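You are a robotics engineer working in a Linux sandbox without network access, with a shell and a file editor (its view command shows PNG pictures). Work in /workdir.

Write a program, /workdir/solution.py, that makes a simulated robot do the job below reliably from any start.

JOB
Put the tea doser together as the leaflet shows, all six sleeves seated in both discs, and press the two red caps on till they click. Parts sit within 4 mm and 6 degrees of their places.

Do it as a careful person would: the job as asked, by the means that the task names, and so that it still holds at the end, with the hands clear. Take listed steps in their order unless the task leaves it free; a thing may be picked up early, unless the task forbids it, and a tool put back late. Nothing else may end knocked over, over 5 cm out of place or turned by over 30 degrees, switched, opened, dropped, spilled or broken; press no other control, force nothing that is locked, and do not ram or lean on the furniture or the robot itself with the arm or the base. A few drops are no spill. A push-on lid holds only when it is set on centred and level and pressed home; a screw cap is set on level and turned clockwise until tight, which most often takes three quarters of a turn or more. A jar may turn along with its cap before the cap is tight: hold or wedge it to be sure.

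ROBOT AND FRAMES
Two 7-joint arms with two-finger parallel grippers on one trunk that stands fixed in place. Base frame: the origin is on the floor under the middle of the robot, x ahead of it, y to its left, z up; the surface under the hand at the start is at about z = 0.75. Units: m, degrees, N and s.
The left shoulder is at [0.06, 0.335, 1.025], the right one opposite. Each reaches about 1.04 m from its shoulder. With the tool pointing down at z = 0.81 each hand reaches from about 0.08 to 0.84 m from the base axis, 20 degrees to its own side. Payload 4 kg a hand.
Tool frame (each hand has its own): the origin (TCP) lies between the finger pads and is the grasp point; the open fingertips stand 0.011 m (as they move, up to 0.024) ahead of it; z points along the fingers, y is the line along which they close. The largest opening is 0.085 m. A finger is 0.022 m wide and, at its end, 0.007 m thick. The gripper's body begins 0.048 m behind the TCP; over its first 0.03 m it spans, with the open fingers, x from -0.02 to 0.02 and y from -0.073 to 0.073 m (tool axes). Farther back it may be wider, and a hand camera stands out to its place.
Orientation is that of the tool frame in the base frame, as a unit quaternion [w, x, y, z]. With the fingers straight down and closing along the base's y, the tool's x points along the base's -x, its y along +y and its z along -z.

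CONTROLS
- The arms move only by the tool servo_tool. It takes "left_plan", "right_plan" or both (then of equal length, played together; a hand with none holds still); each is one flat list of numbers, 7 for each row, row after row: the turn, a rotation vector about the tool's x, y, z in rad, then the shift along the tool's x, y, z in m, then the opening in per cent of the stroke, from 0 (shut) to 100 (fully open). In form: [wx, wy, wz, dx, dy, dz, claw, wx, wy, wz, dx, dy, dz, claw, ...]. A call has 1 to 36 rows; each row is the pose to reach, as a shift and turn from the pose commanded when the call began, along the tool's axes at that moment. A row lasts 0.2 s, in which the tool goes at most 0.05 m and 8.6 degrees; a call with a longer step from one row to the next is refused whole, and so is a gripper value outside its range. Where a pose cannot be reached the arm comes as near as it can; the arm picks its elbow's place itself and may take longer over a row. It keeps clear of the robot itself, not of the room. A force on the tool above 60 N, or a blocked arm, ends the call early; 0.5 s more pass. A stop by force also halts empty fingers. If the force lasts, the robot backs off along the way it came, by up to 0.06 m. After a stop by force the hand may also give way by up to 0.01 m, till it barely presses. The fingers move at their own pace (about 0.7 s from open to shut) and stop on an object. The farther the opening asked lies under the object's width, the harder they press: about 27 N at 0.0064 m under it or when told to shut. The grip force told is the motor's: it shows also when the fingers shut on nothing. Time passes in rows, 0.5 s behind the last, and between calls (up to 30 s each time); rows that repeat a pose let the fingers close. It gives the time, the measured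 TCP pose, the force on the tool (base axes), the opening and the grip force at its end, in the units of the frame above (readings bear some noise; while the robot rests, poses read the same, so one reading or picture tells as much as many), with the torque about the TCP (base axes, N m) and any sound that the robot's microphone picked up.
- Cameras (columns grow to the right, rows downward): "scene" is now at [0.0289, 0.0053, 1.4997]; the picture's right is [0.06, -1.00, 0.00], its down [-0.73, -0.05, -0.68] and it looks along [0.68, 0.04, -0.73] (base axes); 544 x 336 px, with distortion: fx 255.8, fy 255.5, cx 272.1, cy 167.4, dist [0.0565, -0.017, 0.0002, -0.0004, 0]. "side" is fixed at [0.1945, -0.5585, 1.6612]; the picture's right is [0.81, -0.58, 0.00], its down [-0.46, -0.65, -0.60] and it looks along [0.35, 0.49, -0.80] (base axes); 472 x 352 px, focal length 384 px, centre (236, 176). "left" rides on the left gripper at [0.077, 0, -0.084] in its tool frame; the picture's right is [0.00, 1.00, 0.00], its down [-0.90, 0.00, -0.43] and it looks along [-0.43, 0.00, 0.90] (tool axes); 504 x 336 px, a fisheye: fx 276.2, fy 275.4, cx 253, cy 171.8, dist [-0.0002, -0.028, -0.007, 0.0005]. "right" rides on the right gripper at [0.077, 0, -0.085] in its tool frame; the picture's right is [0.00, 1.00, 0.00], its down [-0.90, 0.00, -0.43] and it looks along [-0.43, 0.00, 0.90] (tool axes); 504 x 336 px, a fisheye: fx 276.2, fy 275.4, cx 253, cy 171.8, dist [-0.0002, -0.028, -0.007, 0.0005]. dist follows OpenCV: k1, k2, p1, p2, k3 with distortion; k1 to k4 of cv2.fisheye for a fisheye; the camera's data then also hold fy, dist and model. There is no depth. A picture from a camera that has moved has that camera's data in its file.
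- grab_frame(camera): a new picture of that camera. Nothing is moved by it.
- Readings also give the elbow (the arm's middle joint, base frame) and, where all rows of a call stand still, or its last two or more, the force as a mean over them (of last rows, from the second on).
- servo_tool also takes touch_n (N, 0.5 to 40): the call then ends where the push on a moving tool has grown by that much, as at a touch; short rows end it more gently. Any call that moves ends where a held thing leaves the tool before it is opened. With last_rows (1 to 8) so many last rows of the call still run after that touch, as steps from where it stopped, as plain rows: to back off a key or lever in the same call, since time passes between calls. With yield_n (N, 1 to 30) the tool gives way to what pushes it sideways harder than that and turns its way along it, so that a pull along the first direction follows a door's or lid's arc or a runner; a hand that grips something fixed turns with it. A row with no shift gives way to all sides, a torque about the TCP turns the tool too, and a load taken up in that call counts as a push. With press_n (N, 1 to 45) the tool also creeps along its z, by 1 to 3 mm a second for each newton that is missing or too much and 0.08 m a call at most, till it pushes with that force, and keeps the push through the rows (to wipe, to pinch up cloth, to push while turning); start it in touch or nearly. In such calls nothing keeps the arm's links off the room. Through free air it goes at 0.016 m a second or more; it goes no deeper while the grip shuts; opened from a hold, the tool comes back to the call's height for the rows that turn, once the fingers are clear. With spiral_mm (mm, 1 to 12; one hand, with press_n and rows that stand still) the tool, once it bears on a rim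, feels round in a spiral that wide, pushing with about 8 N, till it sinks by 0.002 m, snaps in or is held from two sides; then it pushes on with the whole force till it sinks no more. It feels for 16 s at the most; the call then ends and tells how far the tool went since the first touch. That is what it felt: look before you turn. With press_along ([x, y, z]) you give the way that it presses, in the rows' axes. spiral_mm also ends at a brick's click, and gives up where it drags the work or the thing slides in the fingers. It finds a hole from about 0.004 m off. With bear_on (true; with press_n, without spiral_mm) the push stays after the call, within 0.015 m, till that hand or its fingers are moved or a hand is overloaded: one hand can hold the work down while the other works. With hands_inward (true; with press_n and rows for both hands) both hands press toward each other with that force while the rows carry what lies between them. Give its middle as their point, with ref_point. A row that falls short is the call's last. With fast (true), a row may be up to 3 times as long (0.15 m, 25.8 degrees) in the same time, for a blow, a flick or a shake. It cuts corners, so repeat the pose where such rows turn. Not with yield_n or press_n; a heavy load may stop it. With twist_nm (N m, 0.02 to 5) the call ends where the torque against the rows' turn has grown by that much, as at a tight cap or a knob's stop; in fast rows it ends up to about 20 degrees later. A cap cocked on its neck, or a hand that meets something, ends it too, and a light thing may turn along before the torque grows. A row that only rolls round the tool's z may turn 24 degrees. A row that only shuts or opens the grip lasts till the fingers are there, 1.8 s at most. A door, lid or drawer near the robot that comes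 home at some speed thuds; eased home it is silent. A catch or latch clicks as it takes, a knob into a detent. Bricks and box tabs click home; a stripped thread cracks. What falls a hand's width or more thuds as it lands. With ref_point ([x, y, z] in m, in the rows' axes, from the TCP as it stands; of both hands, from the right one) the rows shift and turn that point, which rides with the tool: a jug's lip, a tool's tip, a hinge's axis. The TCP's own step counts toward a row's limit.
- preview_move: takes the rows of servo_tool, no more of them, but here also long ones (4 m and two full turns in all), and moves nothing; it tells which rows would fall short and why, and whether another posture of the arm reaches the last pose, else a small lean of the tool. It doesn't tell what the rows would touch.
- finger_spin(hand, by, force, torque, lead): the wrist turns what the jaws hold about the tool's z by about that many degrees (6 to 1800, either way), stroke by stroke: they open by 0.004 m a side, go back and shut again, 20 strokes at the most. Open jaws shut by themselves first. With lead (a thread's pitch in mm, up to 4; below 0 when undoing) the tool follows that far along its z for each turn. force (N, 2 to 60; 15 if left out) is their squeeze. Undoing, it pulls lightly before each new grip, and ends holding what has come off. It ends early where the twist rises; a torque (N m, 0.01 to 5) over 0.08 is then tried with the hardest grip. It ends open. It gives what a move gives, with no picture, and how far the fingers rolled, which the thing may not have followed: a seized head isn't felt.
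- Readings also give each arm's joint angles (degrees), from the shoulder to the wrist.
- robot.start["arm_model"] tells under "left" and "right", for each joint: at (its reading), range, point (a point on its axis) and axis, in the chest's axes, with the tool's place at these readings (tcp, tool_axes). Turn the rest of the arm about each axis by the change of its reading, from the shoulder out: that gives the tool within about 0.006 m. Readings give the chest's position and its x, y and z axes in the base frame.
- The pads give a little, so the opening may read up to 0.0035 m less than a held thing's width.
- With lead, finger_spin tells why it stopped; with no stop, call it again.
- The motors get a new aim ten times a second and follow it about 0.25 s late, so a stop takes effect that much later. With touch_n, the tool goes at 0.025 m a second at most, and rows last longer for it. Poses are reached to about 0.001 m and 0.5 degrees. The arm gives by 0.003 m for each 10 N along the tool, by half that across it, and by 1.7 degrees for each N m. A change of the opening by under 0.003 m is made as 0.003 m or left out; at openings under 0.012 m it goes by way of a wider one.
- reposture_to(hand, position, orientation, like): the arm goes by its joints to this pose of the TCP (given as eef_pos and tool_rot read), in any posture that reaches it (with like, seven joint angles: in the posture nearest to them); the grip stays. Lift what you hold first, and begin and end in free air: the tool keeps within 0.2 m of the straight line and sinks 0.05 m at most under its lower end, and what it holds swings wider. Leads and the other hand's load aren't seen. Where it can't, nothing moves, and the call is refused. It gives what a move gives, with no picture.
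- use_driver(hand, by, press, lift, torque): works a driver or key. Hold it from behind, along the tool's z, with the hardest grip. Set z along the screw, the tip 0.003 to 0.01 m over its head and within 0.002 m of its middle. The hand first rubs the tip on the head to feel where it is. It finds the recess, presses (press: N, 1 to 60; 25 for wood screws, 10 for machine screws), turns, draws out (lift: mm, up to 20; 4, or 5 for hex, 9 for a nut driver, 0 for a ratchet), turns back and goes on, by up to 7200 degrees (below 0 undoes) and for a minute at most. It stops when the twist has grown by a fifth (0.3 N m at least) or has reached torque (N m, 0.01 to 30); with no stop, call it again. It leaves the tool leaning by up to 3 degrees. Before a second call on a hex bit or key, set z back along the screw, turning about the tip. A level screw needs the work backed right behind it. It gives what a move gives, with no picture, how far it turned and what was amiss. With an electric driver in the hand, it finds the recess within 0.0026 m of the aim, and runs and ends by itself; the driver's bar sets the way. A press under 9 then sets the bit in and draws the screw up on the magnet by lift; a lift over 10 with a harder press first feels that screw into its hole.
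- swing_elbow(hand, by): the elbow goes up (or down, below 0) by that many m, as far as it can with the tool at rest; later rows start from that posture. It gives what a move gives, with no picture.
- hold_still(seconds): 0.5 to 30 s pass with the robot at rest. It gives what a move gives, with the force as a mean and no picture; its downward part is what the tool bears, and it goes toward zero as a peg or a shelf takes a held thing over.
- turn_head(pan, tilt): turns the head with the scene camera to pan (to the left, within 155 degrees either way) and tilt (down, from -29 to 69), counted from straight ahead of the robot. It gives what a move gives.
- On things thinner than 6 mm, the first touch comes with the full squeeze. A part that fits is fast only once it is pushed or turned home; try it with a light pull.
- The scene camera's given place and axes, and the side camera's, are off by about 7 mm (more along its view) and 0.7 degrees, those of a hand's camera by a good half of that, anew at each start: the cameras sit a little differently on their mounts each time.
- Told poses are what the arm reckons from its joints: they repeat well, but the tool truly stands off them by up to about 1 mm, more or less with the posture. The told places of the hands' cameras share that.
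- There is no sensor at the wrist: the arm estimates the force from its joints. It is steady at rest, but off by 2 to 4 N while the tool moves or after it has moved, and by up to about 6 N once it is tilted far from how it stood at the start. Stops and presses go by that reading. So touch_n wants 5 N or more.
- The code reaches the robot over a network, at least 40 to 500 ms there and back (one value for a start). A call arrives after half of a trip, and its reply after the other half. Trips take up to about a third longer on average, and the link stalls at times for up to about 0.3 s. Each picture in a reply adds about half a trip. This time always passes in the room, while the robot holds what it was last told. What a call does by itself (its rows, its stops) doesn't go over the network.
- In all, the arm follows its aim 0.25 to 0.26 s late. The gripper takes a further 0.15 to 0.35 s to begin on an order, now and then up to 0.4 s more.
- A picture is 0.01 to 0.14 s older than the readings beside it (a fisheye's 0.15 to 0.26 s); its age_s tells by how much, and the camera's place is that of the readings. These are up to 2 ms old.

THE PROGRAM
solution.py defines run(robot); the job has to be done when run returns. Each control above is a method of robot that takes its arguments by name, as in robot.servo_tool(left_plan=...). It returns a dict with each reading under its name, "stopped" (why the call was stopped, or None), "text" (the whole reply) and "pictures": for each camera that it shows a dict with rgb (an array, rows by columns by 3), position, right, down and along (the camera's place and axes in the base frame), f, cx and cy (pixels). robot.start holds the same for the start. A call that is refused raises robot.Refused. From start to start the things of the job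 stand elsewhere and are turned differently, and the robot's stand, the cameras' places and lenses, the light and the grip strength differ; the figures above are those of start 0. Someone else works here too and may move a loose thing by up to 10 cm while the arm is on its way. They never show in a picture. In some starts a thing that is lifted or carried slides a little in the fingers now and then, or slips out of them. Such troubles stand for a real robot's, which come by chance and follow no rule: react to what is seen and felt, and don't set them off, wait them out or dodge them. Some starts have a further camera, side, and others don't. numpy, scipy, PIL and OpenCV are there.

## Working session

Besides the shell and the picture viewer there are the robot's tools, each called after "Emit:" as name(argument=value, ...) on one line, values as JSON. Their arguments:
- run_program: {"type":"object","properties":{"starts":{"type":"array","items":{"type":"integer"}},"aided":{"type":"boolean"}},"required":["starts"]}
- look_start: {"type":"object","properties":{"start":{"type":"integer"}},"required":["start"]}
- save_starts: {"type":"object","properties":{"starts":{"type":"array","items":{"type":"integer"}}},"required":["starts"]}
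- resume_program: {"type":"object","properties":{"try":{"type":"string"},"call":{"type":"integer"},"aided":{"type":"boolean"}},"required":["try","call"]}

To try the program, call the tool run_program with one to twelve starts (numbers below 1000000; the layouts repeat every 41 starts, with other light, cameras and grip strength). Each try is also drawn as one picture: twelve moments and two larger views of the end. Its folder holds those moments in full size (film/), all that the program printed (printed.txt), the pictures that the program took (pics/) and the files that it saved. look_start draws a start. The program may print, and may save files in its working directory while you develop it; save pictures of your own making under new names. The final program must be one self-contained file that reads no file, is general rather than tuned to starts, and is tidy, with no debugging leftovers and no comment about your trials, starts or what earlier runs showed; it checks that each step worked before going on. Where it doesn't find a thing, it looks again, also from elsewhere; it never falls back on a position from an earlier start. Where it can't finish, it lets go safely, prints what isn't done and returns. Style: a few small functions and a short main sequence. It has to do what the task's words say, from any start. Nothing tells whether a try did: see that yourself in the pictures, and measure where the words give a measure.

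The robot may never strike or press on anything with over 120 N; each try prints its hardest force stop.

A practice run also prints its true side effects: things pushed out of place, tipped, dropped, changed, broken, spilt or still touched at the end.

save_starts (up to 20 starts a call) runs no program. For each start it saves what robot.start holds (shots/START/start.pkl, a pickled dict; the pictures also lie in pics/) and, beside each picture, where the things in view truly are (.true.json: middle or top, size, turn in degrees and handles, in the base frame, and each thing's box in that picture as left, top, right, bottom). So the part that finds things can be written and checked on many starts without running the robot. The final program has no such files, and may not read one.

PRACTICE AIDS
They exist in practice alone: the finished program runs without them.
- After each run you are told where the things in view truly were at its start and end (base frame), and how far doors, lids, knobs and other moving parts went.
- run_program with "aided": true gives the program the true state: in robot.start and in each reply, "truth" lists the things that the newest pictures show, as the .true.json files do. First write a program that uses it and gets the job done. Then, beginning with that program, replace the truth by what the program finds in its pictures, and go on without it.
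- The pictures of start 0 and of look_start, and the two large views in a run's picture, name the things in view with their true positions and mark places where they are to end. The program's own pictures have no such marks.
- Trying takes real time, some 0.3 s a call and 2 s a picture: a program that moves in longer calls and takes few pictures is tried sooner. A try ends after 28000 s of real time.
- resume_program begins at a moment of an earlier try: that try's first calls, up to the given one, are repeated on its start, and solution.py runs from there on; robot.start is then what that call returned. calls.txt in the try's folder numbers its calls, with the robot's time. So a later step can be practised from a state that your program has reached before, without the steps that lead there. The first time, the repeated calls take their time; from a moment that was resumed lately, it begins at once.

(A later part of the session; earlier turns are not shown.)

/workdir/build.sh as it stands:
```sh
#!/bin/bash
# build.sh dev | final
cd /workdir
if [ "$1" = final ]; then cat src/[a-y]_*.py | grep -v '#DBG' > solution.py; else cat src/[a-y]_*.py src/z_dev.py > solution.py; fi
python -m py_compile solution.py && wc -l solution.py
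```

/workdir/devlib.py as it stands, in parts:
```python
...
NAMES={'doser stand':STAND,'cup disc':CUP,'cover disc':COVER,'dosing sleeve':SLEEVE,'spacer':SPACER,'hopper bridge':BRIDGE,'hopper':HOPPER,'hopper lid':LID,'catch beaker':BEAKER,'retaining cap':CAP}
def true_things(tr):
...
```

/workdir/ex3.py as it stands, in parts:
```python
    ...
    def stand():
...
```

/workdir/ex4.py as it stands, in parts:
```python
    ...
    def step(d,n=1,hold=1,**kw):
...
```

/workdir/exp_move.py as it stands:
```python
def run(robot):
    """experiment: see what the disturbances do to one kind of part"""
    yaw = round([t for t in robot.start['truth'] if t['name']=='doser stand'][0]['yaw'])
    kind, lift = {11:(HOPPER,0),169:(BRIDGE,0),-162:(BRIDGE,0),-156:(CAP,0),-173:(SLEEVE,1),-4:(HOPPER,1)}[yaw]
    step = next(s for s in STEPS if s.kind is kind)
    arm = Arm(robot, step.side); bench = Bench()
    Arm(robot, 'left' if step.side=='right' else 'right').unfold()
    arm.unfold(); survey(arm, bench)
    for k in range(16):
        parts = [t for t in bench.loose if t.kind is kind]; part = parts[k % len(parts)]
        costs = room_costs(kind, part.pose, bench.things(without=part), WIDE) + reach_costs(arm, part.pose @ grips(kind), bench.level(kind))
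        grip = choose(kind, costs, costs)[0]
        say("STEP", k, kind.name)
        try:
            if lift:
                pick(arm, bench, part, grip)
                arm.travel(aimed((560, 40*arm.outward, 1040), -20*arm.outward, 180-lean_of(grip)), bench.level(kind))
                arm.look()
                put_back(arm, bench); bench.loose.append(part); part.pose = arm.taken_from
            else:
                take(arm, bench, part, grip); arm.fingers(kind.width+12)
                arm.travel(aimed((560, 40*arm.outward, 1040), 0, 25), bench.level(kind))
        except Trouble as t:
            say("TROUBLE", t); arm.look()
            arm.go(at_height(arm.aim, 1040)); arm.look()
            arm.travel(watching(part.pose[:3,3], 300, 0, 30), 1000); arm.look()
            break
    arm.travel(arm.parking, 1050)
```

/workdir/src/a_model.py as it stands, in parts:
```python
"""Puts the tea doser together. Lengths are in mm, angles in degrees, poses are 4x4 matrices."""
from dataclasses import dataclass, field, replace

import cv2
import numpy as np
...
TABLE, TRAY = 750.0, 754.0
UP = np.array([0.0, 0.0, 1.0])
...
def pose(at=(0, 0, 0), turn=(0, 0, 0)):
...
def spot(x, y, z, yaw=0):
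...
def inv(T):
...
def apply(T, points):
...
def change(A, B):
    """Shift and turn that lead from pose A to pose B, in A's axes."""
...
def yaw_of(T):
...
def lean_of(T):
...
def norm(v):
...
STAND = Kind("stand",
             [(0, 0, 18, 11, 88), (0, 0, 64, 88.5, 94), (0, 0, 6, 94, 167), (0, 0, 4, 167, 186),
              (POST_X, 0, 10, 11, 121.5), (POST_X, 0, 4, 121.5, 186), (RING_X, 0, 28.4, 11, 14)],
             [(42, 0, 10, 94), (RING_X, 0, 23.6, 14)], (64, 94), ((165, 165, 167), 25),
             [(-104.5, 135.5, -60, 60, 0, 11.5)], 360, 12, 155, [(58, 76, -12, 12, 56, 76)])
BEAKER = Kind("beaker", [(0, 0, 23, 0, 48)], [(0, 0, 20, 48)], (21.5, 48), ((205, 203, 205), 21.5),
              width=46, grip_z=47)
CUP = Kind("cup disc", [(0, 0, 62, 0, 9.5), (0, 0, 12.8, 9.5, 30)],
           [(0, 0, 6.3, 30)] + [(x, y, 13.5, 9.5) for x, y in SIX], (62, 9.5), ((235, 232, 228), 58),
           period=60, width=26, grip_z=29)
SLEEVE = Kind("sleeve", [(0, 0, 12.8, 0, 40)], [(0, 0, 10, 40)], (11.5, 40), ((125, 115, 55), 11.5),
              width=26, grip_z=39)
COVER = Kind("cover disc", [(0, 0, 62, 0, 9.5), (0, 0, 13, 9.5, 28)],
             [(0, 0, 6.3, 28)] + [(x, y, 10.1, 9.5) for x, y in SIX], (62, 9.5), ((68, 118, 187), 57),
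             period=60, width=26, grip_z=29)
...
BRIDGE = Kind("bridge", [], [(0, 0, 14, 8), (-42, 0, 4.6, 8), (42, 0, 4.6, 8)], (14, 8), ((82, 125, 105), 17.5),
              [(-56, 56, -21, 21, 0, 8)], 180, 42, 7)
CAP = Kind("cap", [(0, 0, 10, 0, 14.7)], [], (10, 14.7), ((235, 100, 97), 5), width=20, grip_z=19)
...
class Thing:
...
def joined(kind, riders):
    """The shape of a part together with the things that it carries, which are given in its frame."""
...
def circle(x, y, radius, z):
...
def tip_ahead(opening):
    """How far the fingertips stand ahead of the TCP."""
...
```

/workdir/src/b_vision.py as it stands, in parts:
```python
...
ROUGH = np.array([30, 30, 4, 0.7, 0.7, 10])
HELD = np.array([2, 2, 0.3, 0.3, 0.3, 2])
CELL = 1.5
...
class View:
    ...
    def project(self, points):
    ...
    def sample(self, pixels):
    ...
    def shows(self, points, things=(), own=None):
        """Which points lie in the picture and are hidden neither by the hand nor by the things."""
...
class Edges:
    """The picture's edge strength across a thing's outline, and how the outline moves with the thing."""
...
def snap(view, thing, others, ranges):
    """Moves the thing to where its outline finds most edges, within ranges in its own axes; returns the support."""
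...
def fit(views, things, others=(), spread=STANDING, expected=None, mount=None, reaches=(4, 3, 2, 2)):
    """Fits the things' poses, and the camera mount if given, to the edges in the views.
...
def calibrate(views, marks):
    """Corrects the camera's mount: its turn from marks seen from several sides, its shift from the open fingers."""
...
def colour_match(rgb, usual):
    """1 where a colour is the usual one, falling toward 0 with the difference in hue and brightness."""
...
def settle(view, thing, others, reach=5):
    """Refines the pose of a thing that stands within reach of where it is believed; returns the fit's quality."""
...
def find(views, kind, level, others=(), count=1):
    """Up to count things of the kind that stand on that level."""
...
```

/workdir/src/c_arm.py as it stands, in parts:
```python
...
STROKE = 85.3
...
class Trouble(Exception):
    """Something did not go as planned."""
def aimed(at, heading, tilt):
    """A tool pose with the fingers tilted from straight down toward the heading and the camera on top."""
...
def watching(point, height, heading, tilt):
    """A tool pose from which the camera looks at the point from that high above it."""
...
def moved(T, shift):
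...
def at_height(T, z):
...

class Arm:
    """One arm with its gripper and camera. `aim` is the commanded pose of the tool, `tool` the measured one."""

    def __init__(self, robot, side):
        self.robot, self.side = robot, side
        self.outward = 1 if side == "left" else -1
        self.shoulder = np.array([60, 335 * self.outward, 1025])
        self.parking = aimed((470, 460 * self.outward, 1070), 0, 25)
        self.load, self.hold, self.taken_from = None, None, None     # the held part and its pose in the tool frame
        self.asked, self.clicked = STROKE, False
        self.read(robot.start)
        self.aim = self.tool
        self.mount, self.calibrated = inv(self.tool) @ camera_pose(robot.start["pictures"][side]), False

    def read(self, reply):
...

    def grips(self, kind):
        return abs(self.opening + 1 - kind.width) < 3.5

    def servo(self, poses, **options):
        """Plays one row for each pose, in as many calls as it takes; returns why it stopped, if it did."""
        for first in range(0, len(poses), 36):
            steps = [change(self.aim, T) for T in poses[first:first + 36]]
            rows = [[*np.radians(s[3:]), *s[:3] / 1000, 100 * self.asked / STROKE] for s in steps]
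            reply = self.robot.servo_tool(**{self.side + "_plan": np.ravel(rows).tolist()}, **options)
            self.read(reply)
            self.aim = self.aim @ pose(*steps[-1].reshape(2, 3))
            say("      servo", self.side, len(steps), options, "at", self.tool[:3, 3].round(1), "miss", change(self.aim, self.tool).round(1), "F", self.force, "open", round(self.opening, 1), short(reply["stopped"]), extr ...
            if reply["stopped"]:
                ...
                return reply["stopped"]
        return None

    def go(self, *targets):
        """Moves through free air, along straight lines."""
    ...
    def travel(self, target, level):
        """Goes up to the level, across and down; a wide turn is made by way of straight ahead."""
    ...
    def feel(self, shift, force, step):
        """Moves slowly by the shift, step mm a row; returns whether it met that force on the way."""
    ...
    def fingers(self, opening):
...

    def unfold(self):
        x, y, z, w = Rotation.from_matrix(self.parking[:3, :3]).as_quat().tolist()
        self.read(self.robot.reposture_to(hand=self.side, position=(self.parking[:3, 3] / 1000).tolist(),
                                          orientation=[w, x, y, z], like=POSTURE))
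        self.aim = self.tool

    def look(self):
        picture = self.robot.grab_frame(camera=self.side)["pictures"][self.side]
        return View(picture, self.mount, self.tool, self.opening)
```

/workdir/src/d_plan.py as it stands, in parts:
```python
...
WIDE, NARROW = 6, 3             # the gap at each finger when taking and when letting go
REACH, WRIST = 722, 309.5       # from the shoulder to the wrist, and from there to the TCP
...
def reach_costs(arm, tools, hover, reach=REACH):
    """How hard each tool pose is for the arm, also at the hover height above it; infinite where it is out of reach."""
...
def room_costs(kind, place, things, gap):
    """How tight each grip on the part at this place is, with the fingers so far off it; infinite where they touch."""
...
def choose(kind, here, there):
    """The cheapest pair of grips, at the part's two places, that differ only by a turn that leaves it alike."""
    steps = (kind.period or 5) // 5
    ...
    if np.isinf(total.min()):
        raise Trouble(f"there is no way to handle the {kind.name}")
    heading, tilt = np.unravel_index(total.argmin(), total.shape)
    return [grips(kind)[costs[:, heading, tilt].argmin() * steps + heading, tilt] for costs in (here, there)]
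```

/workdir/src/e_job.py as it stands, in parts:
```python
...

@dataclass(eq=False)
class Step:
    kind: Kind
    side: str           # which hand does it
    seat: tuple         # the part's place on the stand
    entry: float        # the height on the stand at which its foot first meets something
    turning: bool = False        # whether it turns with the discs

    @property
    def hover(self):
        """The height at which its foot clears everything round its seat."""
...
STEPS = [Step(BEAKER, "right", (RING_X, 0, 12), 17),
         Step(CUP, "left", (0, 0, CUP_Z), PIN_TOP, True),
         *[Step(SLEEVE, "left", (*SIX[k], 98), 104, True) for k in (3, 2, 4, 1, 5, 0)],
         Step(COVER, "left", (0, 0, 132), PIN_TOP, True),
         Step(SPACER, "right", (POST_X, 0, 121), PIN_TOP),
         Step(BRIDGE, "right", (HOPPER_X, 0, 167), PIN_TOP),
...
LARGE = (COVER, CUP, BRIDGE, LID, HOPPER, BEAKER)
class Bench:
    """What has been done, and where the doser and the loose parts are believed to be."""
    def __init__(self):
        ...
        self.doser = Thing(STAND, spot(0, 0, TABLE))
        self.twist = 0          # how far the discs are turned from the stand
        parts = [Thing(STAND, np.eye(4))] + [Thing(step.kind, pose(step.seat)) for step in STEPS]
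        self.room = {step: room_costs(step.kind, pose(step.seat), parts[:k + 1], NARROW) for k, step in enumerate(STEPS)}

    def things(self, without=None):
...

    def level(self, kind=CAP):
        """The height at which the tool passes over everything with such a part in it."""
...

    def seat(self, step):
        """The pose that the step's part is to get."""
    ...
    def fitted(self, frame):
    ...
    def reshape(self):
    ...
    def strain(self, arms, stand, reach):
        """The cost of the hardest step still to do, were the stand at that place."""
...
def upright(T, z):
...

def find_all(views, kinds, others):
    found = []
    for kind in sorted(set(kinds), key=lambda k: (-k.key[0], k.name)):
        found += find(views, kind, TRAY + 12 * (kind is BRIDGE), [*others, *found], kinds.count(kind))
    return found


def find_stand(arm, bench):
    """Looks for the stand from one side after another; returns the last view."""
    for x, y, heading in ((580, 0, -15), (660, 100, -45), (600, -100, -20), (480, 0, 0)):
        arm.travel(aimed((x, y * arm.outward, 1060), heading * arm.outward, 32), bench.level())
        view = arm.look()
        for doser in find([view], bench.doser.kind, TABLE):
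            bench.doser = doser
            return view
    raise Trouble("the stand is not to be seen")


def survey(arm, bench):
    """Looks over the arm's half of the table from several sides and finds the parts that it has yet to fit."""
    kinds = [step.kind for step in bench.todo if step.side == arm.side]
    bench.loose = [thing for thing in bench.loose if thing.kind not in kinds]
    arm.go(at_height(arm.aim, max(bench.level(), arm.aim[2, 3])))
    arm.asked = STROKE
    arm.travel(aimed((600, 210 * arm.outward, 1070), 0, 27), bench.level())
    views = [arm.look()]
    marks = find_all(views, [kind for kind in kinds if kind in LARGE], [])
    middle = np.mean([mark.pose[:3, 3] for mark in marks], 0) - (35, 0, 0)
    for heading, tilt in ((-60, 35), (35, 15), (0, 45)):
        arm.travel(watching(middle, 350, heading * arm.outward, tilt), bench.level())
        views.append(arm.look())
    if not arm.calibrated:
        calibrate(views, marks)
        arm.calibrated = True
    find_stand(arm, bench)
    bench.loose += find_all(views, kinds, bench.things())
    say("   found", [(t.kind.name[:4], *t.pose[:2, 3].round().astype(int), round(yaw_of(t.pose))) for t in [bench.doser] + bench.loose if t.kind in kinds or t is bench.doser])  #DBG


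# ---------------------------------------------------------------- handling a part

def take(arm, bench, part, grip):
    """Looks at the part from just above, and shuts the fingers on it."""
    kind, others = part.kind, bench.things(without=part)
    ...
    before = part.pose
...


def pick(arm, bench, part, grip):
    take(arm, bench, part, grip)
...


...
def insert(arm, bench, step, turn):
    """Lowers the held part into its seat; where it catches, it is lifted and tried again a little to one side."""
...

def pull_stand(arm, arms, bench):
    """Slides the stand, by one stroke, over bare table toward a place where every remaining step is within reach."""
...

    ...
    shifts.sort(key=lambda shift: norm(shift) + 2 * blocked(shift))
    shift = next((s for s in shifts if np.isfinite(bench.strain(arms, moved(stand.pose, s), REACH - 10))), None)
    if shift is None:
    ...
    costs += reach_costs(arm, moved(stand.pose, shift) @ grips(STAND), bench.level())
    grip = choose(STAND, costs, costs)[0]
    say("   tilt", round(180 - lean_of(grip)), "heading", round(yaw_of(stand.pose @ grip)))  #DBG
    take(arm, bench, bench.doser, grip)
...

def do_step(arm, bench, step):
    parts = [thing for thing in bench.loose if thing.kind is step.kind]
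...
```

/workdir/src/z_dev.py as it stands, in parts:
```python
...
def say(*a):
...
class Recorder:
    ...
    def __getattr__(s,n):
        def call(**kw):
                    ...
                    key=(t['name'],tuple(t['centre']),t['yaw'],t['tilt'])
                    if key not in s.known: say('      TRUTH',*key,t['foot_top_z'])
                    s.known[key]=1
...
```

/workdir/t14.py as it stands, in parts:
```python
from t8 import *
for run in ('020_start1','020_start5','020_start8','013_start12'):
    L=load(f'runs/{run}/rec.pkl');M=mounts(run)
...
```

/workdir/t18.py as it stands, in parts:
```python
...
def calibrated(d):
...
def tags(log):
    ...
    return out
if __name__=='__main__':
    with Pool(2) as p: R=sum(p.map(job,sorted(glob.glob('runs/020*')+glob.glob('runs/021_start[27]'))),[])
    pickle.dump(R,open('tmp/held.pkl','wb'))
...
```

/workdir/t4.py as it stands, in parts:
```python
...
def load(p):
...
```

```bash
cd /workdir && cat > t19.py <<'EOF'
from t18 import *
SL=np.array([3,3,2,2,2,4.])
def job(d):
    L,P,log=calibrated(d);out=[]
    for i,tag in tags(log):
        h,v,tr=P[i]
        if tag=='gripped':
            TT=true_things(tr);t=min(TT,key=lambda t:norm(t.pose[:2,3]-v.tool[:2,3]));z=t.pose[2,3];z=TRAY+12*(t.kind is BRIDGE)
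            t.pose=upright(t.pose,z);settle(v,t,TT,3);t.pose=upright(t.pose,z);hold=inv(v.tool)@t.pose;kind=t.kind
            fit([v],[t],TT,spread=SL);seen=inv(v.tool)@t.pose
        if tag=='held':
            p=Thing(kind,v.tool@seen)
            snap(v,p,[],(2,2,4,0,0,0))
            q=fit([v],[p],spread=SL,expected=[v.tool@hold])[0]
            out.append((d,i,kind.name,[q,*change(v.tool@seen,p.pose)]))
    return out
if __name__=='__main__':
    with Pool(2) as p: R=sum(p.map(job,sorted(glob.glob('runs/020*')+glob.glob('runs/021_start[27]'))),[])
    for k in sorted({r[2] for r in R}):
        A=np.array([r[3] for r in R if r[2]==k])
        print(k,len(A),'q',A[:,0].mean().round(2),A[:,0].min().round(2),'mean',A[:,1:].mean(0),'sd',A[:,1:].std(0))
    for r in R:
        if abs(r[3][3])>1.5 or norm(np.array(r[3][4:6]))>1.8: print(r[0],r[1],r[2],np.array(r[3]))
EOF
time python t19.py; grep -n -A12 'pic 142 ' runs/021_start2/log.txt | cut -c1-180
```

```text
beaker 26 q 0.85 0.67 mean [-0.16  0.24  0.01  0.34  0.17  0.  ] sd [0.26 0.65 0.35 0.74 0.33 0.01]
bridge 16 q 0.79 0.67 mean [ 0.08  0.13 -0.43  0.48  0.39 -0.05] sd [0.11 0.09 0.2  0.42 0.46 0.13]
cap 36 q 0.84 0.29 mean [ 0.01 -0.05 -0.39  0.07 -0.09  0.  ] sd [0.28 0.16 0.24 0.28 0.36 0.  ]
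cover disc 16 q 0.8 0.74 mean [-0.01  0.27 -0.16  0.54  0.17  0.17] sd [0.06 0.1  0.32 0.48 0.2  0.35]
cup disc 16 q 0.75 0.67 mean [ 0.1   0.01  0.12 -0.08  0.18  0.04] sd [0.09 0.05 0.06 0.14 0.36 0.06]
hopper 24 q 0.71 0.6 mean [ 0.06  0.1  -0.15  0.04 -0.05 -0.  ] sd [0.33 0.25 0.24 0.13 0.2  0.  ]
lid 16 q 0.71 0.56 mean [-0.09  0.   -0.39  0.17  0.11 -0.  ] sd [0.04 0.07 0.17 0.27 0.23 0.  ]
sleeve 147 q 0.7 0.54 mean [ 0.06  0.05  0.22 -0.05 -0.09 -0.  ] sd [0.28 0.47 1.01 0.68 0.4  0.01]
spacer 23 q 0.7 0.51 mean [-0.   -0.28 -0.89  0.04  0.05 -0.  ] sd [0.34 0.31 0.52 0.4  0.35 0.  ]
runs/020_start0 163 sleeve [ 0.64  0.04  0.05  1.63 -0.48 -0.65 -0.01]
runs/020_start1 104 sleeve [ 0.79 -0.04  0.2   1.57 -0.47 -0.31 -0.  ]
runs/020_start3 71 sleeve [ 0.67 -0.08 -0.35 -1.56 -0.15 -0.43 -0.  ]
runs/020_start3 73 sleeve [ 0.65 -0.23 -0.45 -1.62 -0.1  -0.04 -0.  ]
runs/020_start3 90 sleeve [ 0.74  0.72  0.12  3.07 -0.69 -1.02 -0.03]
runs/020_start3 128 sleeve [ 0.76  0.01  0.2   1.9  -0.44 -0.34 -0.  ]
runs/020_start3 130 sleeve [ 0.81 -0.03  0.16  1.83 -0.55 -0.16 -0.  ]
runs/020_start3 182 sleeve [ 0.65 -0.06 -0.06 -1.72 -0.02 -0.12  0.  ]
runs/020_start3 184 sleeve [ 0.6  -0.03 -0.04 -1.76 -0.05 -0.09  0.  ]
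runs/020_start3 221 spacer [ 0.75 -0.54 -0.33 -1.59  0.14  0.74  0.  ]
runs/020_start4 72 sleeve [ 0.75  0.59  0.27  2.09 -0.25 -0.07 -0.  ]
runs/020_start4 105 sleeve [ 0.8   0.    1.57  2.12  1.16  0.21 -0.  ]
runs/020_start4 107 sleeve [ 0.76 -0.91 -0.37  1.64 -1.51  1.39  0.01]
runs/020_start4 110 sleeve [ 0.71  0.21 -0.19  1.7  -1.14 -0.24 -0.01]
runs/020_start4 124 sleeve [ 0.69  0.31  2.04  3.34  1.89 -0.06  0.  ]
runs/020_start4 126 sleeve [0.74 0.13 2.46 1.37 2.1  0.22 0.02]
runs/020_start4 153 sleeve [ 0.7   0.84  0.7   1.8   0.63 -0.03  0.01]
runs/020_start4 155 sleeve [ 0.79  1.57  0.69  2.16  0.76 -1.45  0.03]
runs/020_start4 172 sleeve [ 0.79 -0.76  0.57  1.85  0.51 -0.01 -0.01]
runs/020_start4 174 sleeve [ 0.79 -0.65  0.92  1.81  1.18 -0.19 -0.01]
runs/020_start5 95 sleeve [ 0.76 -0.08  0.35 -1.6   0.34 -0.   -0.  ]
runs/020_start5 98 sleeve [ 0.74 -0.22  0.16 -1.52  0.    0.26 -0.  ]
runs/020_start6 85 sleeve [ 0.81  0.54 -0.63  1.96  0.66  0.1   0.  ]
runs/020_start6 212 spacer [ 0.67 -0.73 -1.2  -1.79 -0.86  0.66  0.  ]
runs/020_start6 214 spacer [ 0.71 -0.07 -0.49 -2.18 -0.03 -0.15 -0.  ]
runs/020_start7 73 sleeve [ 0.81 -0.26  1.21 -2.82  1.95  0.18  0.  ]
runs/020_start7 76 sleeve [ 0.79 -0.22  0.98 -1.9   1.78  0.11  0.  ]
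runs/020_start7 109 sleeve [ 0.79 -0.57  1.27  0.71  1.88  0.3   0.02]
runs/020_start7 111 sleeve [ 0.76 -0.31  1.34  0.8   1.94 -0.12  0.01]
runs/020_start7 128 sleeve [ 0.77 -0.   -1.38 -0.1  -2.06  0.01  0.01]
runs/020_start7 130 sleeve [ 0.8  -0.3  -1.44 -0.24 -1.95  0.2   0.  ]
runs/020_start8 187 cover disc [ 0.8   0.08  0.26 -1.07  1.93  0.1   0.03]
202:      [pic 142 ]
203-      TRUTH hopper (0.56, -0.04, 0.995) -81.0 2 [0.944, 1.046]
204-      TRUTH retaining cap (0.63, -0.418, 0.762) -99.0 0 [0.754, 0.771]
205-      servo right 19 {} at [ 771.5 -219.4  880. ] miss [ 0.2 -0.2  0.2 -0.   0.2 -0. ] F [ 0.9  0.8 -0.8] open 78.4  t=328.1  
206-      servo right 14 {'touch_n': 7} at [ 771.9 -218.8  868. ] miss [ 14.6  -0.7 -23.8   0.1   0.4  -0.1] F [-0.7  1.7 -0.8] open 78.4 TOUCH t=330.3 ["stopped in row 8 (right ha
207-      servo right 4 {} at [ 772.3 -219.5  868.2] miss [ 0.3  0.8 -0.   0.  -0.5  0. ] F [ 0.1  2.5 -1.2] open 85.1  t=332.1  
208-STEP 12 hopper
209-      servo right 12 {} at [ 770.6 -220.   899.8] miss [-0.2  0.4 -0.   0.1 -0.4 -0.1] F [ 0.4 -0.2 -0.5] open 85.1  t=335.1  
210-      [pic 147 ]
211-      TRUTH spacer (0.644, -0.319, 0.777) -99.0 0 [0.754, 0.8]
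212-      TRUTH hopper bridge (0.658, -0.227, 0.77) -99.0 0 [0.766, 0.774]
213-      TRUTH hopper (0.743, -0.245, 0.79) -61.0 83 [0.73, 0.85]
214-   part 0.19 [ 4. -1. -0.  0.  0. -0.]
real	0m21.614s
user	0m36.709s
sys	0m1.988s
```

```bash
cd /workdir && cat > t20.py <<'EOF'
from t18 import *
def job(d):
    L,P,log=calibrated(d);out=[]
    T0=true_things(L[0][2]['truth'])
    for h in('right','left'):
        V=[p for p in P.values() if p[0]==h][:4];TT=true_things(V[0][2])
        for t in TT:
            if t.kind is STAND or (t.pose[1,3]>0)!=(h=='left'): continue
            if t.pose[2,3]>770 or (t.kind is BEAKER and h=='left'): continue
            p0=t.pose.copy();t.pose=moved(p0,UP*4)
            snap(V[0][1],t,TT,(3,3,0,0,0,0))
            q=fit([p[1] for p in V],[t],TT,ROUGH,reaches=(6,4,3,2,2))[0]
            out.append(('z',t.kind.name,[q,*(t.pose-p0)[:3,3]]));t.pose=p0
    # seated test
    k=0;bench=Bench();S=[i for i,tag in tags(log) if tag=='SEATED']
    for k,i in enumerate(S):
        h,v,tr=P[i];st=[t for t in true_things(tr) if t.kind is STAND]
        if not st: continue
        bench.doser.pose=st[0].pose;bench.done=STEPS[:k];bench.reshape();settle(v,bench.doser,[Thing(STEPS[k].kind,bench.seat(STEPS[k]))],3)
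        for j in (k,k+1):
            if j>=len(STEPS): continue
            bench.done=STEPS[:j];bench.reshape()
            p=Thing(STEPS[j].kind,bench.seat(STEPS[j]));n=Edges(v,p,[bench.doser],1).count;q=settle(v,p,[bench.doser],3)
            out.append(('present' if j==k else 'absent',p.kind.name,[q,n,norm(change(bench.seat(STEPS[j]),p.pose)[:2]),change(bench.seat(STEPS[j]),p.pose)[2]]))
    return out
if __name__=='__main__':
    with Pool(2) as p: R=sum(p.map(job,sorted(glob.glob('runs/020*'))),[])
    for key in sorted({r[:2] for r in R}):
        A=np.array([r[2] for r in R if r[:2]==key])
        print(key,len(A),'min',A.min(0),'max',A.max(0),'mean',A.mean(0))
EOF
time python t20.py
```

```text
('absent', 'bridge') 8 min [ 0.09 32.    0.77 -0.07] max [ 0.45 97.    4.48  0.05] mean [ 0.24 60.    2.65 -0.01]
('absent', 'cap') 16 min [ 0.  0.  0. -0.] max [ 0.19 55.    4.55  0.03] mean [ 0.07 30.75  1.38  0.01]
('absent', 'cover disc') 8 min [  0.46 160.     0.17  -1.33] max [  0.63 311.     1.83  -0.31] mean [  0.57 259.62   0.71  -0.8 ]
('absent', 'cup disc') 8 min [  0.08 119.     1.28  -0.21] max [  0.15 305.     2.66   0.07] mean [  0.11 250.62   1.89  -0.08]
('absent', 'hopper') 8 min [ 0.05 19.    0.36 -0.12] max [  0.16 114.     4.6    0.21] mean [ 0.09 83.38  1.86  0.04]
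('absent', 'lid') 8 min [  0.24 109.     1.36  -0.26] max [  0.35 123.     4.17   0.13] mean [  0.28 113.5    2.06  -0.05]
('absent', 'sleeve') 48 min [ 0.    0.    0.   -0.09] max [ 0.61 78.    8.3   0.14] mean [ 0.32 54.62  3.28  0.  ]
('absent', 'spacer') 8 min [ 0.    0.    0.   -0.02] max [ 0.2  56.    2.62  0.  ] mean [ 0.07 26.12  0.97 -0.  ]
('present', 'beaker') 8 min [  0.86 103.     0.06  -0.24] max [  0.98 105.     1.05   0.17] mean [  0.93 104.75   0.49  -0.07]
('present', 'bridge') 8 min [ 0.79 85.    0.13 -0.93] max [  0.9  103.     1.1    0.57] mean [ 0.85 93.62  0.64 -0.31]
('present', 'cap') 16 min [ 0.75 36.    0.06 -0.21] max [ 1.   55.    2.38  0.2 ] mean [ 0.89 50.56  0.66  0.04]
('present', 'cover disc') 8 min [  0.8  220.     0.15  -0.21] max [  0.9  258.     0.98   0.45] mean [  0.83 240.5    0.44   0.16]
('present', 'cup disc') 8 min [  0.69 208.     0.15  -0.07] max [  0.84 259.     1.25   0.34] mean [  0.75 227.5    0.53   0.1 ]
('present', 'hopper') 8 min [  0.76 117.     0.12   0.23] max [  0.83 117.     1.91   1.91] mean [  0.8  117.     0.75   0.75]
('present', 'lid') 8 min [ 0.62 91.    0.11 -0.96] max [ 0.78 95.    1.1  -0.  ] mean [ 0.7  92.88  0.62 -0.66]
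('present', 'sleeve') 48 min [ 0.73 62.    0.07 -0.38] max [ 0.99 78.    2.77  0.28] mean [ 0.9  76.33  1.19  0.04]
('present', 'spacer') 8 min [ 0.76 30.    0.4  -0.2 ] max [ 1.   64.    1.54 -0.14] mean [ 0.9  51.    0.85 -0.17]
('z', 'beaker') 8 min [ 0.74 -0.82 -2.51 -0.39] max [0.94 2.14 1.92 2.82] mean [ 0.85  0.66 -0.31  0.86]
('z', 'bridge') 8 min [ 0.6  -0.98 -3.53 -0.28] max [0.82 2.32 0.59 0.96] mean [ 0.75  0.39 -0.57  0.29]
('z', 'cap') 16 min [ 0.74 -0.76 -2.99 -0.65] max [0.95 1.96 0.84 4.71] mean [ 0.85  0.35 -0.28  1.67]
('z', 'cover disc') 8 min [ 0.78 -0.09 -0.35 -2.65] max [0.93 1.13 0.87 2.06] mean [0.86 0.57 0.12 0.7 ]
('z', 'cup disc') 8 min [ 0.74 -0.39 -0.62 -1.87] max [0.91 0.8  0.63 1.86] mean [0.81 0.34 0.03 0.63]
('z', 'hopper') 8 min [ 0.67 -1.46 -2.47 -0.59] max [0.92 1.23 2.34 0.81] mean [ 0.79 -0.22 -0.38  0.05]
('z', 'lid') 8 min [ 0.63 -0.6  -2.91 -1.33] max [0.83 1.37 2.67 1.8 ] mean [ 0.76  0.16 -0.04 -0.22]
('z', 'sleeve') 48 min [ 0.72 -1.09 -1.39 -2.55] max [0.97 1.45 1.5  2.58] mean [0.88 0.49 0.26 1.26]
('z', 'spacer') 8 min [ 0.71 -0.42 -2.43 -0.37] max [0.96 2.46 0.97 2.1 ] mean [ 0.87  0.57 -0.3   0.49]
real	0m40.811s
user	1m16.708s
sys	0m3.135s
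```

```bash
cd /workdir && cat > t21.py <<'EOF'
from t18 import *
def tint(view,thing,others):
    kind=thing.kind
    points=apply(thing.pose,circle(0,0,kind.colour[1],kind.key[1])[0]);points=points[view.shows(points,others)]
    if not len(points): return 0
    return colour_match(np.median(view.sample(view.project(points[None]))[0],0),kind.colour[0])
def job(d):
    L,P,log=calibrated(d);out=[]
    k=0;bench=Bench();S=[i for i,tag in tags(log) if tag=='SEATED']
    for k,i in enumerate(S):
        h,v,tr=P[i];st=[t for t in true_things(tr) if t.kind is STAND]
        if not st: continue
        bench.doser.pose=st[0].pose;bench.done=STEPS[:k];bench.reshape();settle(v,bench.doser,[Thing(STEPS[k].kind,bench.seat(STEPS[k]))],3)
        for j in (k,k+1):
            if j>=len(STEPS): continue
            bench.done=STEPS[:j];bench.reshape()
            p=Thing(STEPS[j].kind,bench.seat(STEPS[j]));q=settle(v,p,[bench.doser],3);c=tint(v,p,[])
            out.append(('present' if j==k else 'absent',p.kind.name,[q,c,q*c]))
    return out
if __name__=='__main__':
    with Pool(2) as p: R=sum(p.map(job,sorted(glob.glob('runs/020*'))),[])
    for key in sorted({r[:2] for r in R},key=lambda k:k[::-1]):
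        A=np.array([r[2] for r in R if r[:2]==key])
        print(key,len(A),'min',A.min(0),'max',A.max(0),'mean',A.mean(0))
EOF
time python t21.py
python - <<'EOF'
import sys; sys.path.insert(0,'/workdir')
from t4 import *
for d in ['013_start12','020_start0','020_start1','020_start5','020_start7']:
    L=load(f'/workdir/runs/{d}/rec.pkl');T0=L[0][2]['truth'];seen=set()
    for i,(n,kw,r) in enumerate(L):
        for t in r.get('truth') or []:
            if t['foot_top_z'][0]<0.7585 and t['name'] in NAMES and t['name']!='doser stand':
                o=min((x for x in T0 if x['name']==t['name']),key=lambda x:norm(np.subtract(x['centre'],t['centre'])),default=None)
                if o and norm(np.subtract(o['centre'],t['centre']))>0.006 and (t['name'],tuple(t['centre'])) not in seen:
                    seen.add((t['name'],tuple(t['centre'])));print(d,i,t['name'],o['centre'],t['centre'],t['foot_top_z'],t['tilt'])
EOF
```

```text
('present', 'beaker') 8 min [0.86 0.7  0.67] max [0.98 0.97 0.92] mean [0.93 0.86 0.8 ]
('absent', 'bridge') 8 min [0.09 0.17 0.02] max [0.45 0.26 0.1 ] mean [0.24 0.21 0.05]
('present', 'bridge') 8 min [0.79 0.22 0.17] max [0.9  0.69 0.6 ] mean [0.85 0.39 0.34]
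('absent', 'cap') 16 min [0. 0. 0.] max [0.19 0.08 0.01] mean [0.07 0.04 0.  ]
('present', 'cap') 16 min [0.75 0.14 0.12] max [1.   0.46 0.41] mean [0.89 0.23 0.2 ]
('absent', 'cover disc') 8 min [0.46 0.05 0.03] max [0.63 0.08 0.05] mean [0.57 0.06 0.03]
('present', 'cover disc') 8 min [0.8  0.68 0.56] max [0.9  0.87 0.74] mean [0.83 0.79 0.66]
('absent', 'cup disc') 8 min [0.08 0.29 0.03] max [0.15 0.99 0.09] mean [0.11 0.64 0.07]
('present', 'cup disc') 8 min [0.69 0.91 0.64] max [0.84 1.   0.78] mean [0.75 0.95 0.71]
('absent', 'hopper') 8 min [0.05 0.13 0.01] max [0.16 0.65 0.08] mean [0.09 0.26 0.03]
('present', 'hopper') 8 min [0.76 0.3  0.25] max [0.83 0.71 0.58] mean [0.8  0.47 0.37]
('absent', 'lid') 8 min [0.24 0.55 0.13] max [0.35 0.85 0.3 ] mean [0.28 0.71 0.2 ]
('present', 'lid') 8 min [0.62 0.31 0.22] max [0.78 0.81 0.63] mean [0.7  0.52 0.37]
('absent', 'sleeve') 48 min [0. 0. 0.] max [0.61 0.21 0.09] mean [0.32 0.12 0.04]
('present', 'sleeve') 48 min [0.73 0.21 0.17] max [0.99 0.87 0.78] mean [0.9  0.66 0.6 ]
('absent', 'spacer') 8 min [0. 0. 0.] max [0.2  0.23 0.05] mean [0.07 0.1  0.01]
('present', 'spacer') 8 min [0.76 0.4  0.31] max [1.   0.95 0.9 ] mean [0.9  0.59 0.54]
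013_start12 79 dosing sleeve [0.512, 0.266, 0.774] [0.575, 0.265, 0.774] [0.754, 0.794] 0
013_start12 80 dosing sleeve [0.512, 0.266, 0.774] [0.598, 0.265, 0.774] [0.754, 0.794] 0
013_start12 140 dosing sleeve [0.512, 0.266, 0.774] [0.598, 0.263, 0.774] [0.754, 0.794] 1
020_start0 81 dosing sleeve [0.509, 0.202, 0.774] [0.551, 0.214, 0.774] [0.754, 0.794] 0
020_start0 98 dosing sleeve [0.509, 0.202, 0.774] [0.551, 0.215, 0.774] [0.754, 0.794] 0
020_start1 13 catch beaker [0.622, -0.329, 0.778] [0.555, -0.302, 0.778] [0.754, 0.802] 0
020_start5 146 cover disc [0.718, 0.308, 0.768] [0.71, 0.273, 0.768] [0.754, 0.782] 0
020_start5 216 cover disc [0.718, 0.308, 0.768] [0.711, 0.273, 0.768] [0.754, 0.782] 0
real	0m32.960s
user	1m2.059s
sys	0m1.921s
```

```bash
cd /workdir && cp -r src tmp/src_021 && python - <<'EOF'
import re
p='src/e_job.py';s=open(p).read()
a=s.index('def find_all(');b=s.index('def pull_stand(')
new='''def find_all(views, kinds, others):
    found = []
    for kind in sorted(set(kinds), key=lambda k: (-k.key[0], k.name)):
        found += find(views, kind, TRAY + 12 * (kind is BRIDGE), [*others, *found], kinds.count(kind))
    return found


def find_stand(arm, bench):
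    """Looks for the stand from one side after another; returns the last view."""
    for x, y, heading in ((580, 0, -15), (660, 100, -45), (600, -100, -20), (480, 0, 0)):
        arm.travel(aimed((x, y * arm.outward, 1060), heading * arm.outward, 32), bench.level())
        view = arm.look()
        for doser in find([view], bench.doser.kind, TABLE):
            bench.doser = doser
            return view
    raise Trouble("the stand is not to be seen")


def look_round(arm, bench, point):
    """Views of a point on the table from three sides."""
    views = []
    for heading, tilt in ((-60, 35), (35, 15), (0, 45)):
        arm.travel(watching(point, 350, heading * arm.outward, tilt), bench.level())
        views.append(arm.look())
    return views


def survey(arm, bench):
    """Looks over the arm's half of the table and finds the stand and the parts that this arm has yet to fit."""
    kinds = [step.kind for step in bench.todo if step.side == arm.side]
    bench.loose = [thing for thing in bench.loose if thing.kind not in kinds]
    arm.go(at_height(arm.aim, max(bench.level(), arm.aim[2, 3])))
    arm.asked = STROKE
    arm.travel(aimed((600, 210 * arm.outward, 1070), 0, 27), bench.level())
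    views = [arm.look()]
    marks = find_all(views, [kind for kind in kinds if kind in LARGE], [])
    middle = np.mean([mark.pose[:3, 3] for mark in marks] or [(650, 300 * arm.outward, TRAY)], 0)
    views += look_round(arm, bench, middle - (35, 0, 0))
    if marks and not arm.calibrated:
        calibrate(views, marks)
        arm.calibrated = True
    find_stand(arm, bench)
    bench.loose += find_all(views, kinds, bench.things())
    for x, y in ((520, 140), (560, 380), (700, 180)):
        if missing := [kind for kind in set(kinds) for _ in range(bench.lacking(kind))]:
            say("   missing", [k.name for k in missing])  #DBG
            bench.loose += find_all(look_round(arm, bench, (x, y * arm.outward, TRAY)), missing, bench.things())
    say("   found", [(t.kind.name[:4], *t.pose[:2, 3].round().astype(int), round(yaw_of(t.pose))) for t in [bench.doser] + bench.loose if t.kind in kinds or t is bench.doser])  #DBG


# ---------------------------------------------------------------- handling a part

def take(arm, bench, part, grip):
    """Looks at the part from just above, and shuts the fingers on it."""
    kind, level = part.kind, part.pose[2, 3]
    arm.asked = min(kind.width + 2 * WIDE, STROKE)
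    arm.travel(moved(part.pose @ grip, UP * 55), bench.level())
    if settle(arm.look(), part, bench.things(without=part)) < 0.5:
        raise Trouble(f"the {kind.name} is not where it was")
    part.pose = upright(part.pose, level)
    arm.go(moved(part.pose @ grip, UP * 40))
    if arm.feel(-40 * UP, 10, 5):
        raise Trouble(f"something is in the way of the {kind.name}")
    arm.fingers(kind.width - 7)
    if not arm.grips(kind):
        raise Trouble(f"the {kind.name} is not between the fingers")


def pick(arm, bench, part, grip):
    """Takes the part and notes how it lies in the fingers."""
    take(arm, bench, part, grip)
    view, level, others = arm.look(), part.pose[2, 3], bench.things(without=part)
    settle(view, part, others, 3)
    home = upright(part.pose, level)
    fit([view], [part], others, SLID, [home])
    arm.load = Load(part.kind, home, inv(arm.tool) @ home, inv(home) @ part.pose)
    bench.loose.remove(part)


def check_load(arm):
    """Measures anew how the held part lies in the fingers; returns the view and the part."""
    view, load = arm.look(), arm.load
    if not arm.grips(load.kind):
        raise Trouble(f"the {load.kind.name} has slipped out")
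    believed = arm.tool @ load.hold
    part, free = Thing(load.kind, believed), Thing(load.kind, believed @ load.bias)
    snap(view, free, [], (3, 3, 5, 0, 0, 0))
    snap(view, free, [], (2, 2, 0, 0, 0, 10 if load.kind.period else 0))
    fit([view], [free], spread=SLID)
    slide = change(believed @ load.bias, free.pose)
    if abs(slide[2]) > 2.5 or norm(slide[3:]) > 2.2:
        part.pose = free.pose @ inv(load.bias)
        say("   SLID", slide.round(1))  #DBG
    else:
        snap(view, part, [], (2, 2, 0, 0, 0, 0))
        fit([view], [part], spread=HELD, expected=[believed])
    say("   held", change(believed, part.pose).round(1))  #DBG
    load.hold = inv(arm.tool) @ part.pose
    return view, part


def sight(arm, bench, step):
    """Measures the held part and its seat in one picture; returns the seat's pose."""
    view, part = check_load(arm)
    doser = Thing(bench.doser.kind, upright(bench.doser.pose, TABLE))
    in_view = Edges(view, doser, [part], 1).count > 60
    if settle(view, doser, [part]) > 0.45:
        bench.doser = doser
    elif in_view:
        raise Trouble("the stand is not where it was")
    if step.kind in (SLEEVE, COVER):
        place = bench.seat(STEPS[1])
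        cup = Thing(joined(CUP, bench.fitted(place)[2:]), place)
        if settle(view, cup, [part, Thing(STAND, doser.pose)], 3) > 0.45:
            bench.doser.pose = moved(bench.doser.pose, (cup.pose - place)[:3, 3])
            bench.twist += yaw_of(inv(place) @ cup.pose)
            bench.reshape()
    return bench.seat(step)


NUDGES = [(0, 0)] * 2 + [(r * np.cos(a), r * np.sin(a)) for r, n in ((1.3, 6), (2.6, 9))
                         for a in np.linspace(0, 2 * np.pi, n, endpoint=False)]


def lower(arm, target, height, measure):
    """Lowers the held part from that height to the target, which `measure` gives anew after a look.

    Where the part catches, it is lifted and tried again a little to one side."""
    load = arm.load
    for attempt, nudge in enumerate(NUDGES):
        twist = (0, 2, -2)[attempt % 3] * (load.kind is COVER and height < 12 and attempt > 1)
        arm.go(target @ spot(*nudge, height + 3, twist) @ inv(load.hold))
        if not arm.feel(-UP * (height + 23), 10, 2.5):
            raise Trouble(f"the {load.kind.name} meets nothing to stand on")
        height = (arm.tool @ load.hold - target)[2, 3]
        say("   down", attempt, change(target, arm.tool @ load.hold).round(1))  #DBG
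        if height < min(2.4 + 0.3 * attempt, 4.5):
            return
        if attempt % 7 == 0:
            arm.go(moved(arm.aim, UP * 8))
            target = measure()
    raise Trouble(f"the {load.kind.name} does not go into its place")


def beside(bench, kind, tool):
    """The tool pose raised and drawn back so far that the camera sees past a held part of the kind."""
    back = spot(0, 0, 0, yaw_of(tool))[:3, 0] * -(25 + 1.6 * (56 if kind is BRIDGE else kind.key[0]))
    return moved(at_height(tool, bench.level(kind)), back)


def place(arm, bench, step, turn):
    """Carries the held part to its seat and leaves it there. `turn` is how it will be turned from the seat's pose."""
    kind, load = step.kind, arm.load

    def target():
        return sight(arm, bench, step) @ turn

    arm.travel(beside(bench, kind, bench.seat(step) @ turn @ inv(load.hold)), bench.level(kind))
    arm.go(at_height(target(), step.hover) @ inv(load.hold))
    if step.hover > TABLE + step.entry + 10:
        arm.go(at_height(target(), step.hover) @ inv(load.hold))
        if arm.feel(UP * (TABLE + step.entry + 6 - step.hover), 10, 5):
            raise Trouble(f"something is in the way of the {kind.name}")
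    arm.clicked = False
    lower(arm, target(), step.entry - step.seat[2], target)
    if kind is COVER:
        arm.go(arm.aim @ load.hold @ spot(0, 0, 0.5, -bench.twist) @ inv(load.hold))
        bench.twist = 0
    arm.release(NARROW)
    arm.go(moved(arm.aim, UP * (step.hover - TABLE - step.seat[2])))


def put_back(arm, bench):
    """Sets a held part down where it was taken from, and lets go."""
    load = arm.load

    def home():
        check_load(arm)
        return load.home

    try:
        if load and arm.grips(load.kind):
            arm.travel(moved(load.home, UP * 35) @ inv(load.hold), bench.level(load.kind))
            lower(arm, home(), 28, home)
    finally:
        arm.release(WIDE)


def press(arm, cap):
    """Pushes the cap home with the shut fingertips, straight down and ever harder, till it clicks."""
    over = aimed(cap.pose[:3, 3] + UP * 30, yaw_of(arm.aim), 180 - lean_of(arm.aim)) @ pose((10, 0, -tip_ahead(0)))
    arm.go(moved(over, UP * 5))
    arm.fingers(0)
    arm.go(over)
    rest = arm.force
    arm.feel(-28 * UP, 6, 2.5)
    for force in (15, 22, 30, 45):
        if not arm.clicked:
            aside = (arm.force - rest) * (0.4, 0.4, 0)
            arm.servo([moved(arm.aim, aside)] * 8, press_n=force, press_along=(-over[2, :3]).tolist())
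            say("   press", force, (arm.force - rest).round(1), (arm.tool[:3, 3] - over[:3, 3]).round(1), arm.clicked)  #DBG
    arm.servo([moved(arm.aim, UP * z) for z in (10, 20, 30, 45, 60, 75, 75)])
    arm.aim = arm.tool
    if not arm.clicked:
        raise Trouble("the cap does not click")


'''
s=s[:a]+new+s[b:]
a=s.index('def do_step(')
s=s[:a]+'''def seat_costs(arm, bench, step):
    kind, seat = step.kind, bench.seat(step)
    return (room_costs(kind, seat, [bench.doser], NARROW)
            + reach_costs(arm, seat @ grips(kind), step.hover + kind.grip_z + 10))


def plan(arm, bench, step):
    """The loose part to take for the step, and the grips at its place and at its seat."""
    kind, there = step.kind, seat_costs(arm, bench, step)
    parts = sorted((thing for thing in bench.loose if thing.kind is kind), key=lambda thing: abs(thing.pose[1, 3]))
    for gap, part in product((WIDE, NARROW), parts):
        here = room_costs(kind, part.pose, bench.things(without=part), gap)
        if pair := choose(kind, here + reach_costs(arm, part.pose @ grips(kind), bench.level(kind)), there):
            return part, gap, *pair
    bench.reach -= 15 * bool(parts)
    raise Trouble(f"no loose {kind.name} can be taken")


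def seen_in_seat(arm, bench, step, quality):
    """The step's part, if the camera shows it in its seat that clearly."""
    part = Thing(step.kind, bench.seat(step))
    found = settle(arm.look(), part, bench.things(), 3)
    say("   SEATED", step.kind.name, round(found, 2), change(bench.seat(step), part.pose).round(1))  #DBG
    return part if found > quality else None


def do_step(arm, bench, step):
    """Fits one part. If too few of its kind lie loose, it may be in its seat already."""
    part = None
    if bench.lacking(step.kind) and (pair := choose(step.kind, *[seat_costs(arm, bench, step)] * 2)):
        arm.asked = min(step.kind.width + 2 * NARROW, STROKE)
        arm.travel(at_height(bench.seat(step), step.hover) @ pair[0], bench.level())
        part = seen_in_seat(arm, bench, step, 0.66)
    if not part:
        loose, gap, here, there = plan(arm, bench, step)
        say("STEP", step.kind.name, "tilt", round(180 - lean_of(here)), "headings", round(yaw_of(loose.pose @ here)), round(yaw_of(bench.seat(step) @ there)))  #DBG
        pick(arm, bench, loose, here, gap)
        place(arm, bench, step, there @ inv(here))
        part = seen_in_seat(arm, bench, step, 0.45)
    if not part:
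        raise Trouble(f"the {step.kind.name} is not to be seen in its seat")
    if step.kind is CAP:
        press(arm, part)
    bench.done.append(bench.todo.pop(0))
    bench.reshape()


def attempt(action, *arguments):
    """Whether the action went through without trouble."""
    try:
        action(*arguments)
        return True
    except Trouble as trouble:
        say("TROUBLE", trouble)  #DBG
        print("Trouble:", trouble)
        return False


def prepare(arm, arms, bench):
    """Finds the things, and draws the stand nearer if some step is out of reach."""
    survey(arm, bench)
    for _ in range(5):
        if np.isinf(bench.strain(arms, bench.doser.pose, bench.reach)):
            pull_stand(arm, arms, bench)


def work(arm, arms, bench):
    """Does steps for as long as they are this arm's; after any trouble it puts its load back and looks anew."""
    failures = 0
    while bench.todo and bench.todo[0].side == arm.side and failures < 5:
        ready = (arm.calibrated and not failures) or attempt(prepare, arm, arms, bench)
        if ready and attempt(do_step, arm, bench, bench.todo[0]):
            failures = 0
        else:
            failures += 1
            attempt(put_back, arm, bench)
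    attempt(arm.travel, arm.parking, bench.level())
    return not failures


def run(robot):
    arms = {side: Arm(robot, side) for side in ("left", "right")}
    bench = Bench()
    going = all(attempt(arm.unfold) for arm in arms.values())
    while going and bench.todo:
        going = work(arms[bench.todo[0].side], arms, bench)
    if bench.todo:
        print("Not done:", ", ".join(step.kind.name for step in bench.todo))
    else:
        print("The tea doser is put together.")
'''
s=s.replace('''def take(arm, bench, part, grip):''','''def take(arm, bench, part, grip, gap=WIDE):''').replace('''    kind, level = part.kind, part.pose[2, 3]
    arm.asked = min(kind.width + 2 * WIDE, STROKE)''','''    kind, level = part.kind, part.pose[2, 3]
    arm.asked = min(kind.width + 2 * gap, STROKE)''').replace('def pick(arm, bench, part, grip):','def pick(arm, bench, part, grip, gap):').replace('''    take(arm, bench, part, grip)
    view''','''    take(arm, bench, part, grip, gap)
    view''')
s=s.replace('''        self.twist = 0          # how far the discs are turned from the stand
''','''        self.twist = 0          # how far the discs are turned from the stand
        self.reach = REACH - 4  # the stand is drawn nearer if a step needs more
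''').replace('''    def level(self, kind=CAP):''','''    def lacking(self, kind):
        """How many parts of the kind are still needed beyond the loose ones."""
        return sum(step.kind is kind for step in self.todo) - sum(thing.kind is kind for thing in self.loose)

    def level(self, kind=CAP):''').replace('moved(stand.pose, s), REACH - 10)','moved(stand.pose, s), bench.reach - 8)')
s=s.replace('''    grip = choose(STAND, costs, costs)[0]
''','''    if np.isinf(costs.min()):
        raise Trouble("there is no way to take hold of the stand")
    grip = choose(STAND, costs, costs)[0]
''')
open(p,'w').write(s)

p='src/d_plan.py';s=open(p).read()
s=s.replace('''        raise Trouble(f"there is no way to handle the {kind.name}")
''','''        return None
''').replace('that differ only by a turn that leaves it alike."""','that differ only by a turn that leaves it alike; or None."""')
open(p,'w').write(s)

p='src/a_model.py';s=open(p).read()
s=s.replace('from dataclasses import dataclass, field, replace\n','from dataclasses import dataclass, field, replace\nfrom itertools import product\n')
open(p,'w').write(s)

p='src/b_vision.py';s=open(p).read()
s=s.replace('HELD = np.array([2, 2, 0.3, 0.3, 0.3, 2])','HELD = np.array([2, 2, 0.15, 0.3, 0.3, 2])\nSLID = np.array([3, 3, 2, 2, 2, 4])')
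open(p,'w').write(s)

p='src/c_arm.py';s=open(p).read()
s=s.replace('''class Arm:''','''@dataclass
class Load:
    """A held part."""
    kind: Kind
    home: np.ndarray        # where it was taken from
    hold: np.ndarray        # its pose in the tool frame
    bias: np.ndarray        # how far a free fit to the picture lay off its known pose at home


class Arm:''').replace('''        self.load, self.hold, self.taken_from = None, None, None     # the held part and its pose in the tool frame
        self.asked, self.clicked = STROKE, False''','''        self.load, self.asked, self.clicked = None, STROKE, False''')
s=s.replace('''    def grips(self, kind):''','''    def call(self, control, **arguments):
        try:
            return getattr(self.robot, control)(**arguments)
        except self.robot.Refused as refusal:
            raise Trouble(f"{control} was refused: {refusal}")

    def grips(self, kind):''')
s=s.replace('self.robot.servo_tool(**{','self.call("servo_tool", **{').replace('''self.robot.reposture_to(hand=self.side, position=(self.parking[:3, 3] / 1000).tolist(),
                                          orientation''','''self.call("reposture_to", hand=self.side, position=(self.parking[:3, 3] / 1000).tolist(),
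                            orientation''').replace('self.robot.grab_frame(camera=self.side)','self.call("grab_frame", camera=self.side)')
s=s.replace('''    def unfold(self):''','''    def release(self, gap):
        self.load = None
        self.fingers(self.opening + 1 + 2 * gap)

    def unfold(self):''')
open(p,'w').write(s)
EOF
./build.sh dev; grep -n "arm.go(stage)" -r src; sed -n '/^def pull_stand/,/^def seat_costs/p' src/e_job.py | head -5
```

```text
1044 solution.py
def pull_stand(arm, arms, bench):
    """Slides the stand, by one stroke, over bare table toward a place where every remaining step is within reach."""
    view = find_stand(arm, bench)
    stand = Thing(bench.doser.kind, bench.doser.pose)
    foot = apply(stand.pose, np.mgrid[-112:144:8, -68:69:8, 0:1].reshape(3, -1).T)
```

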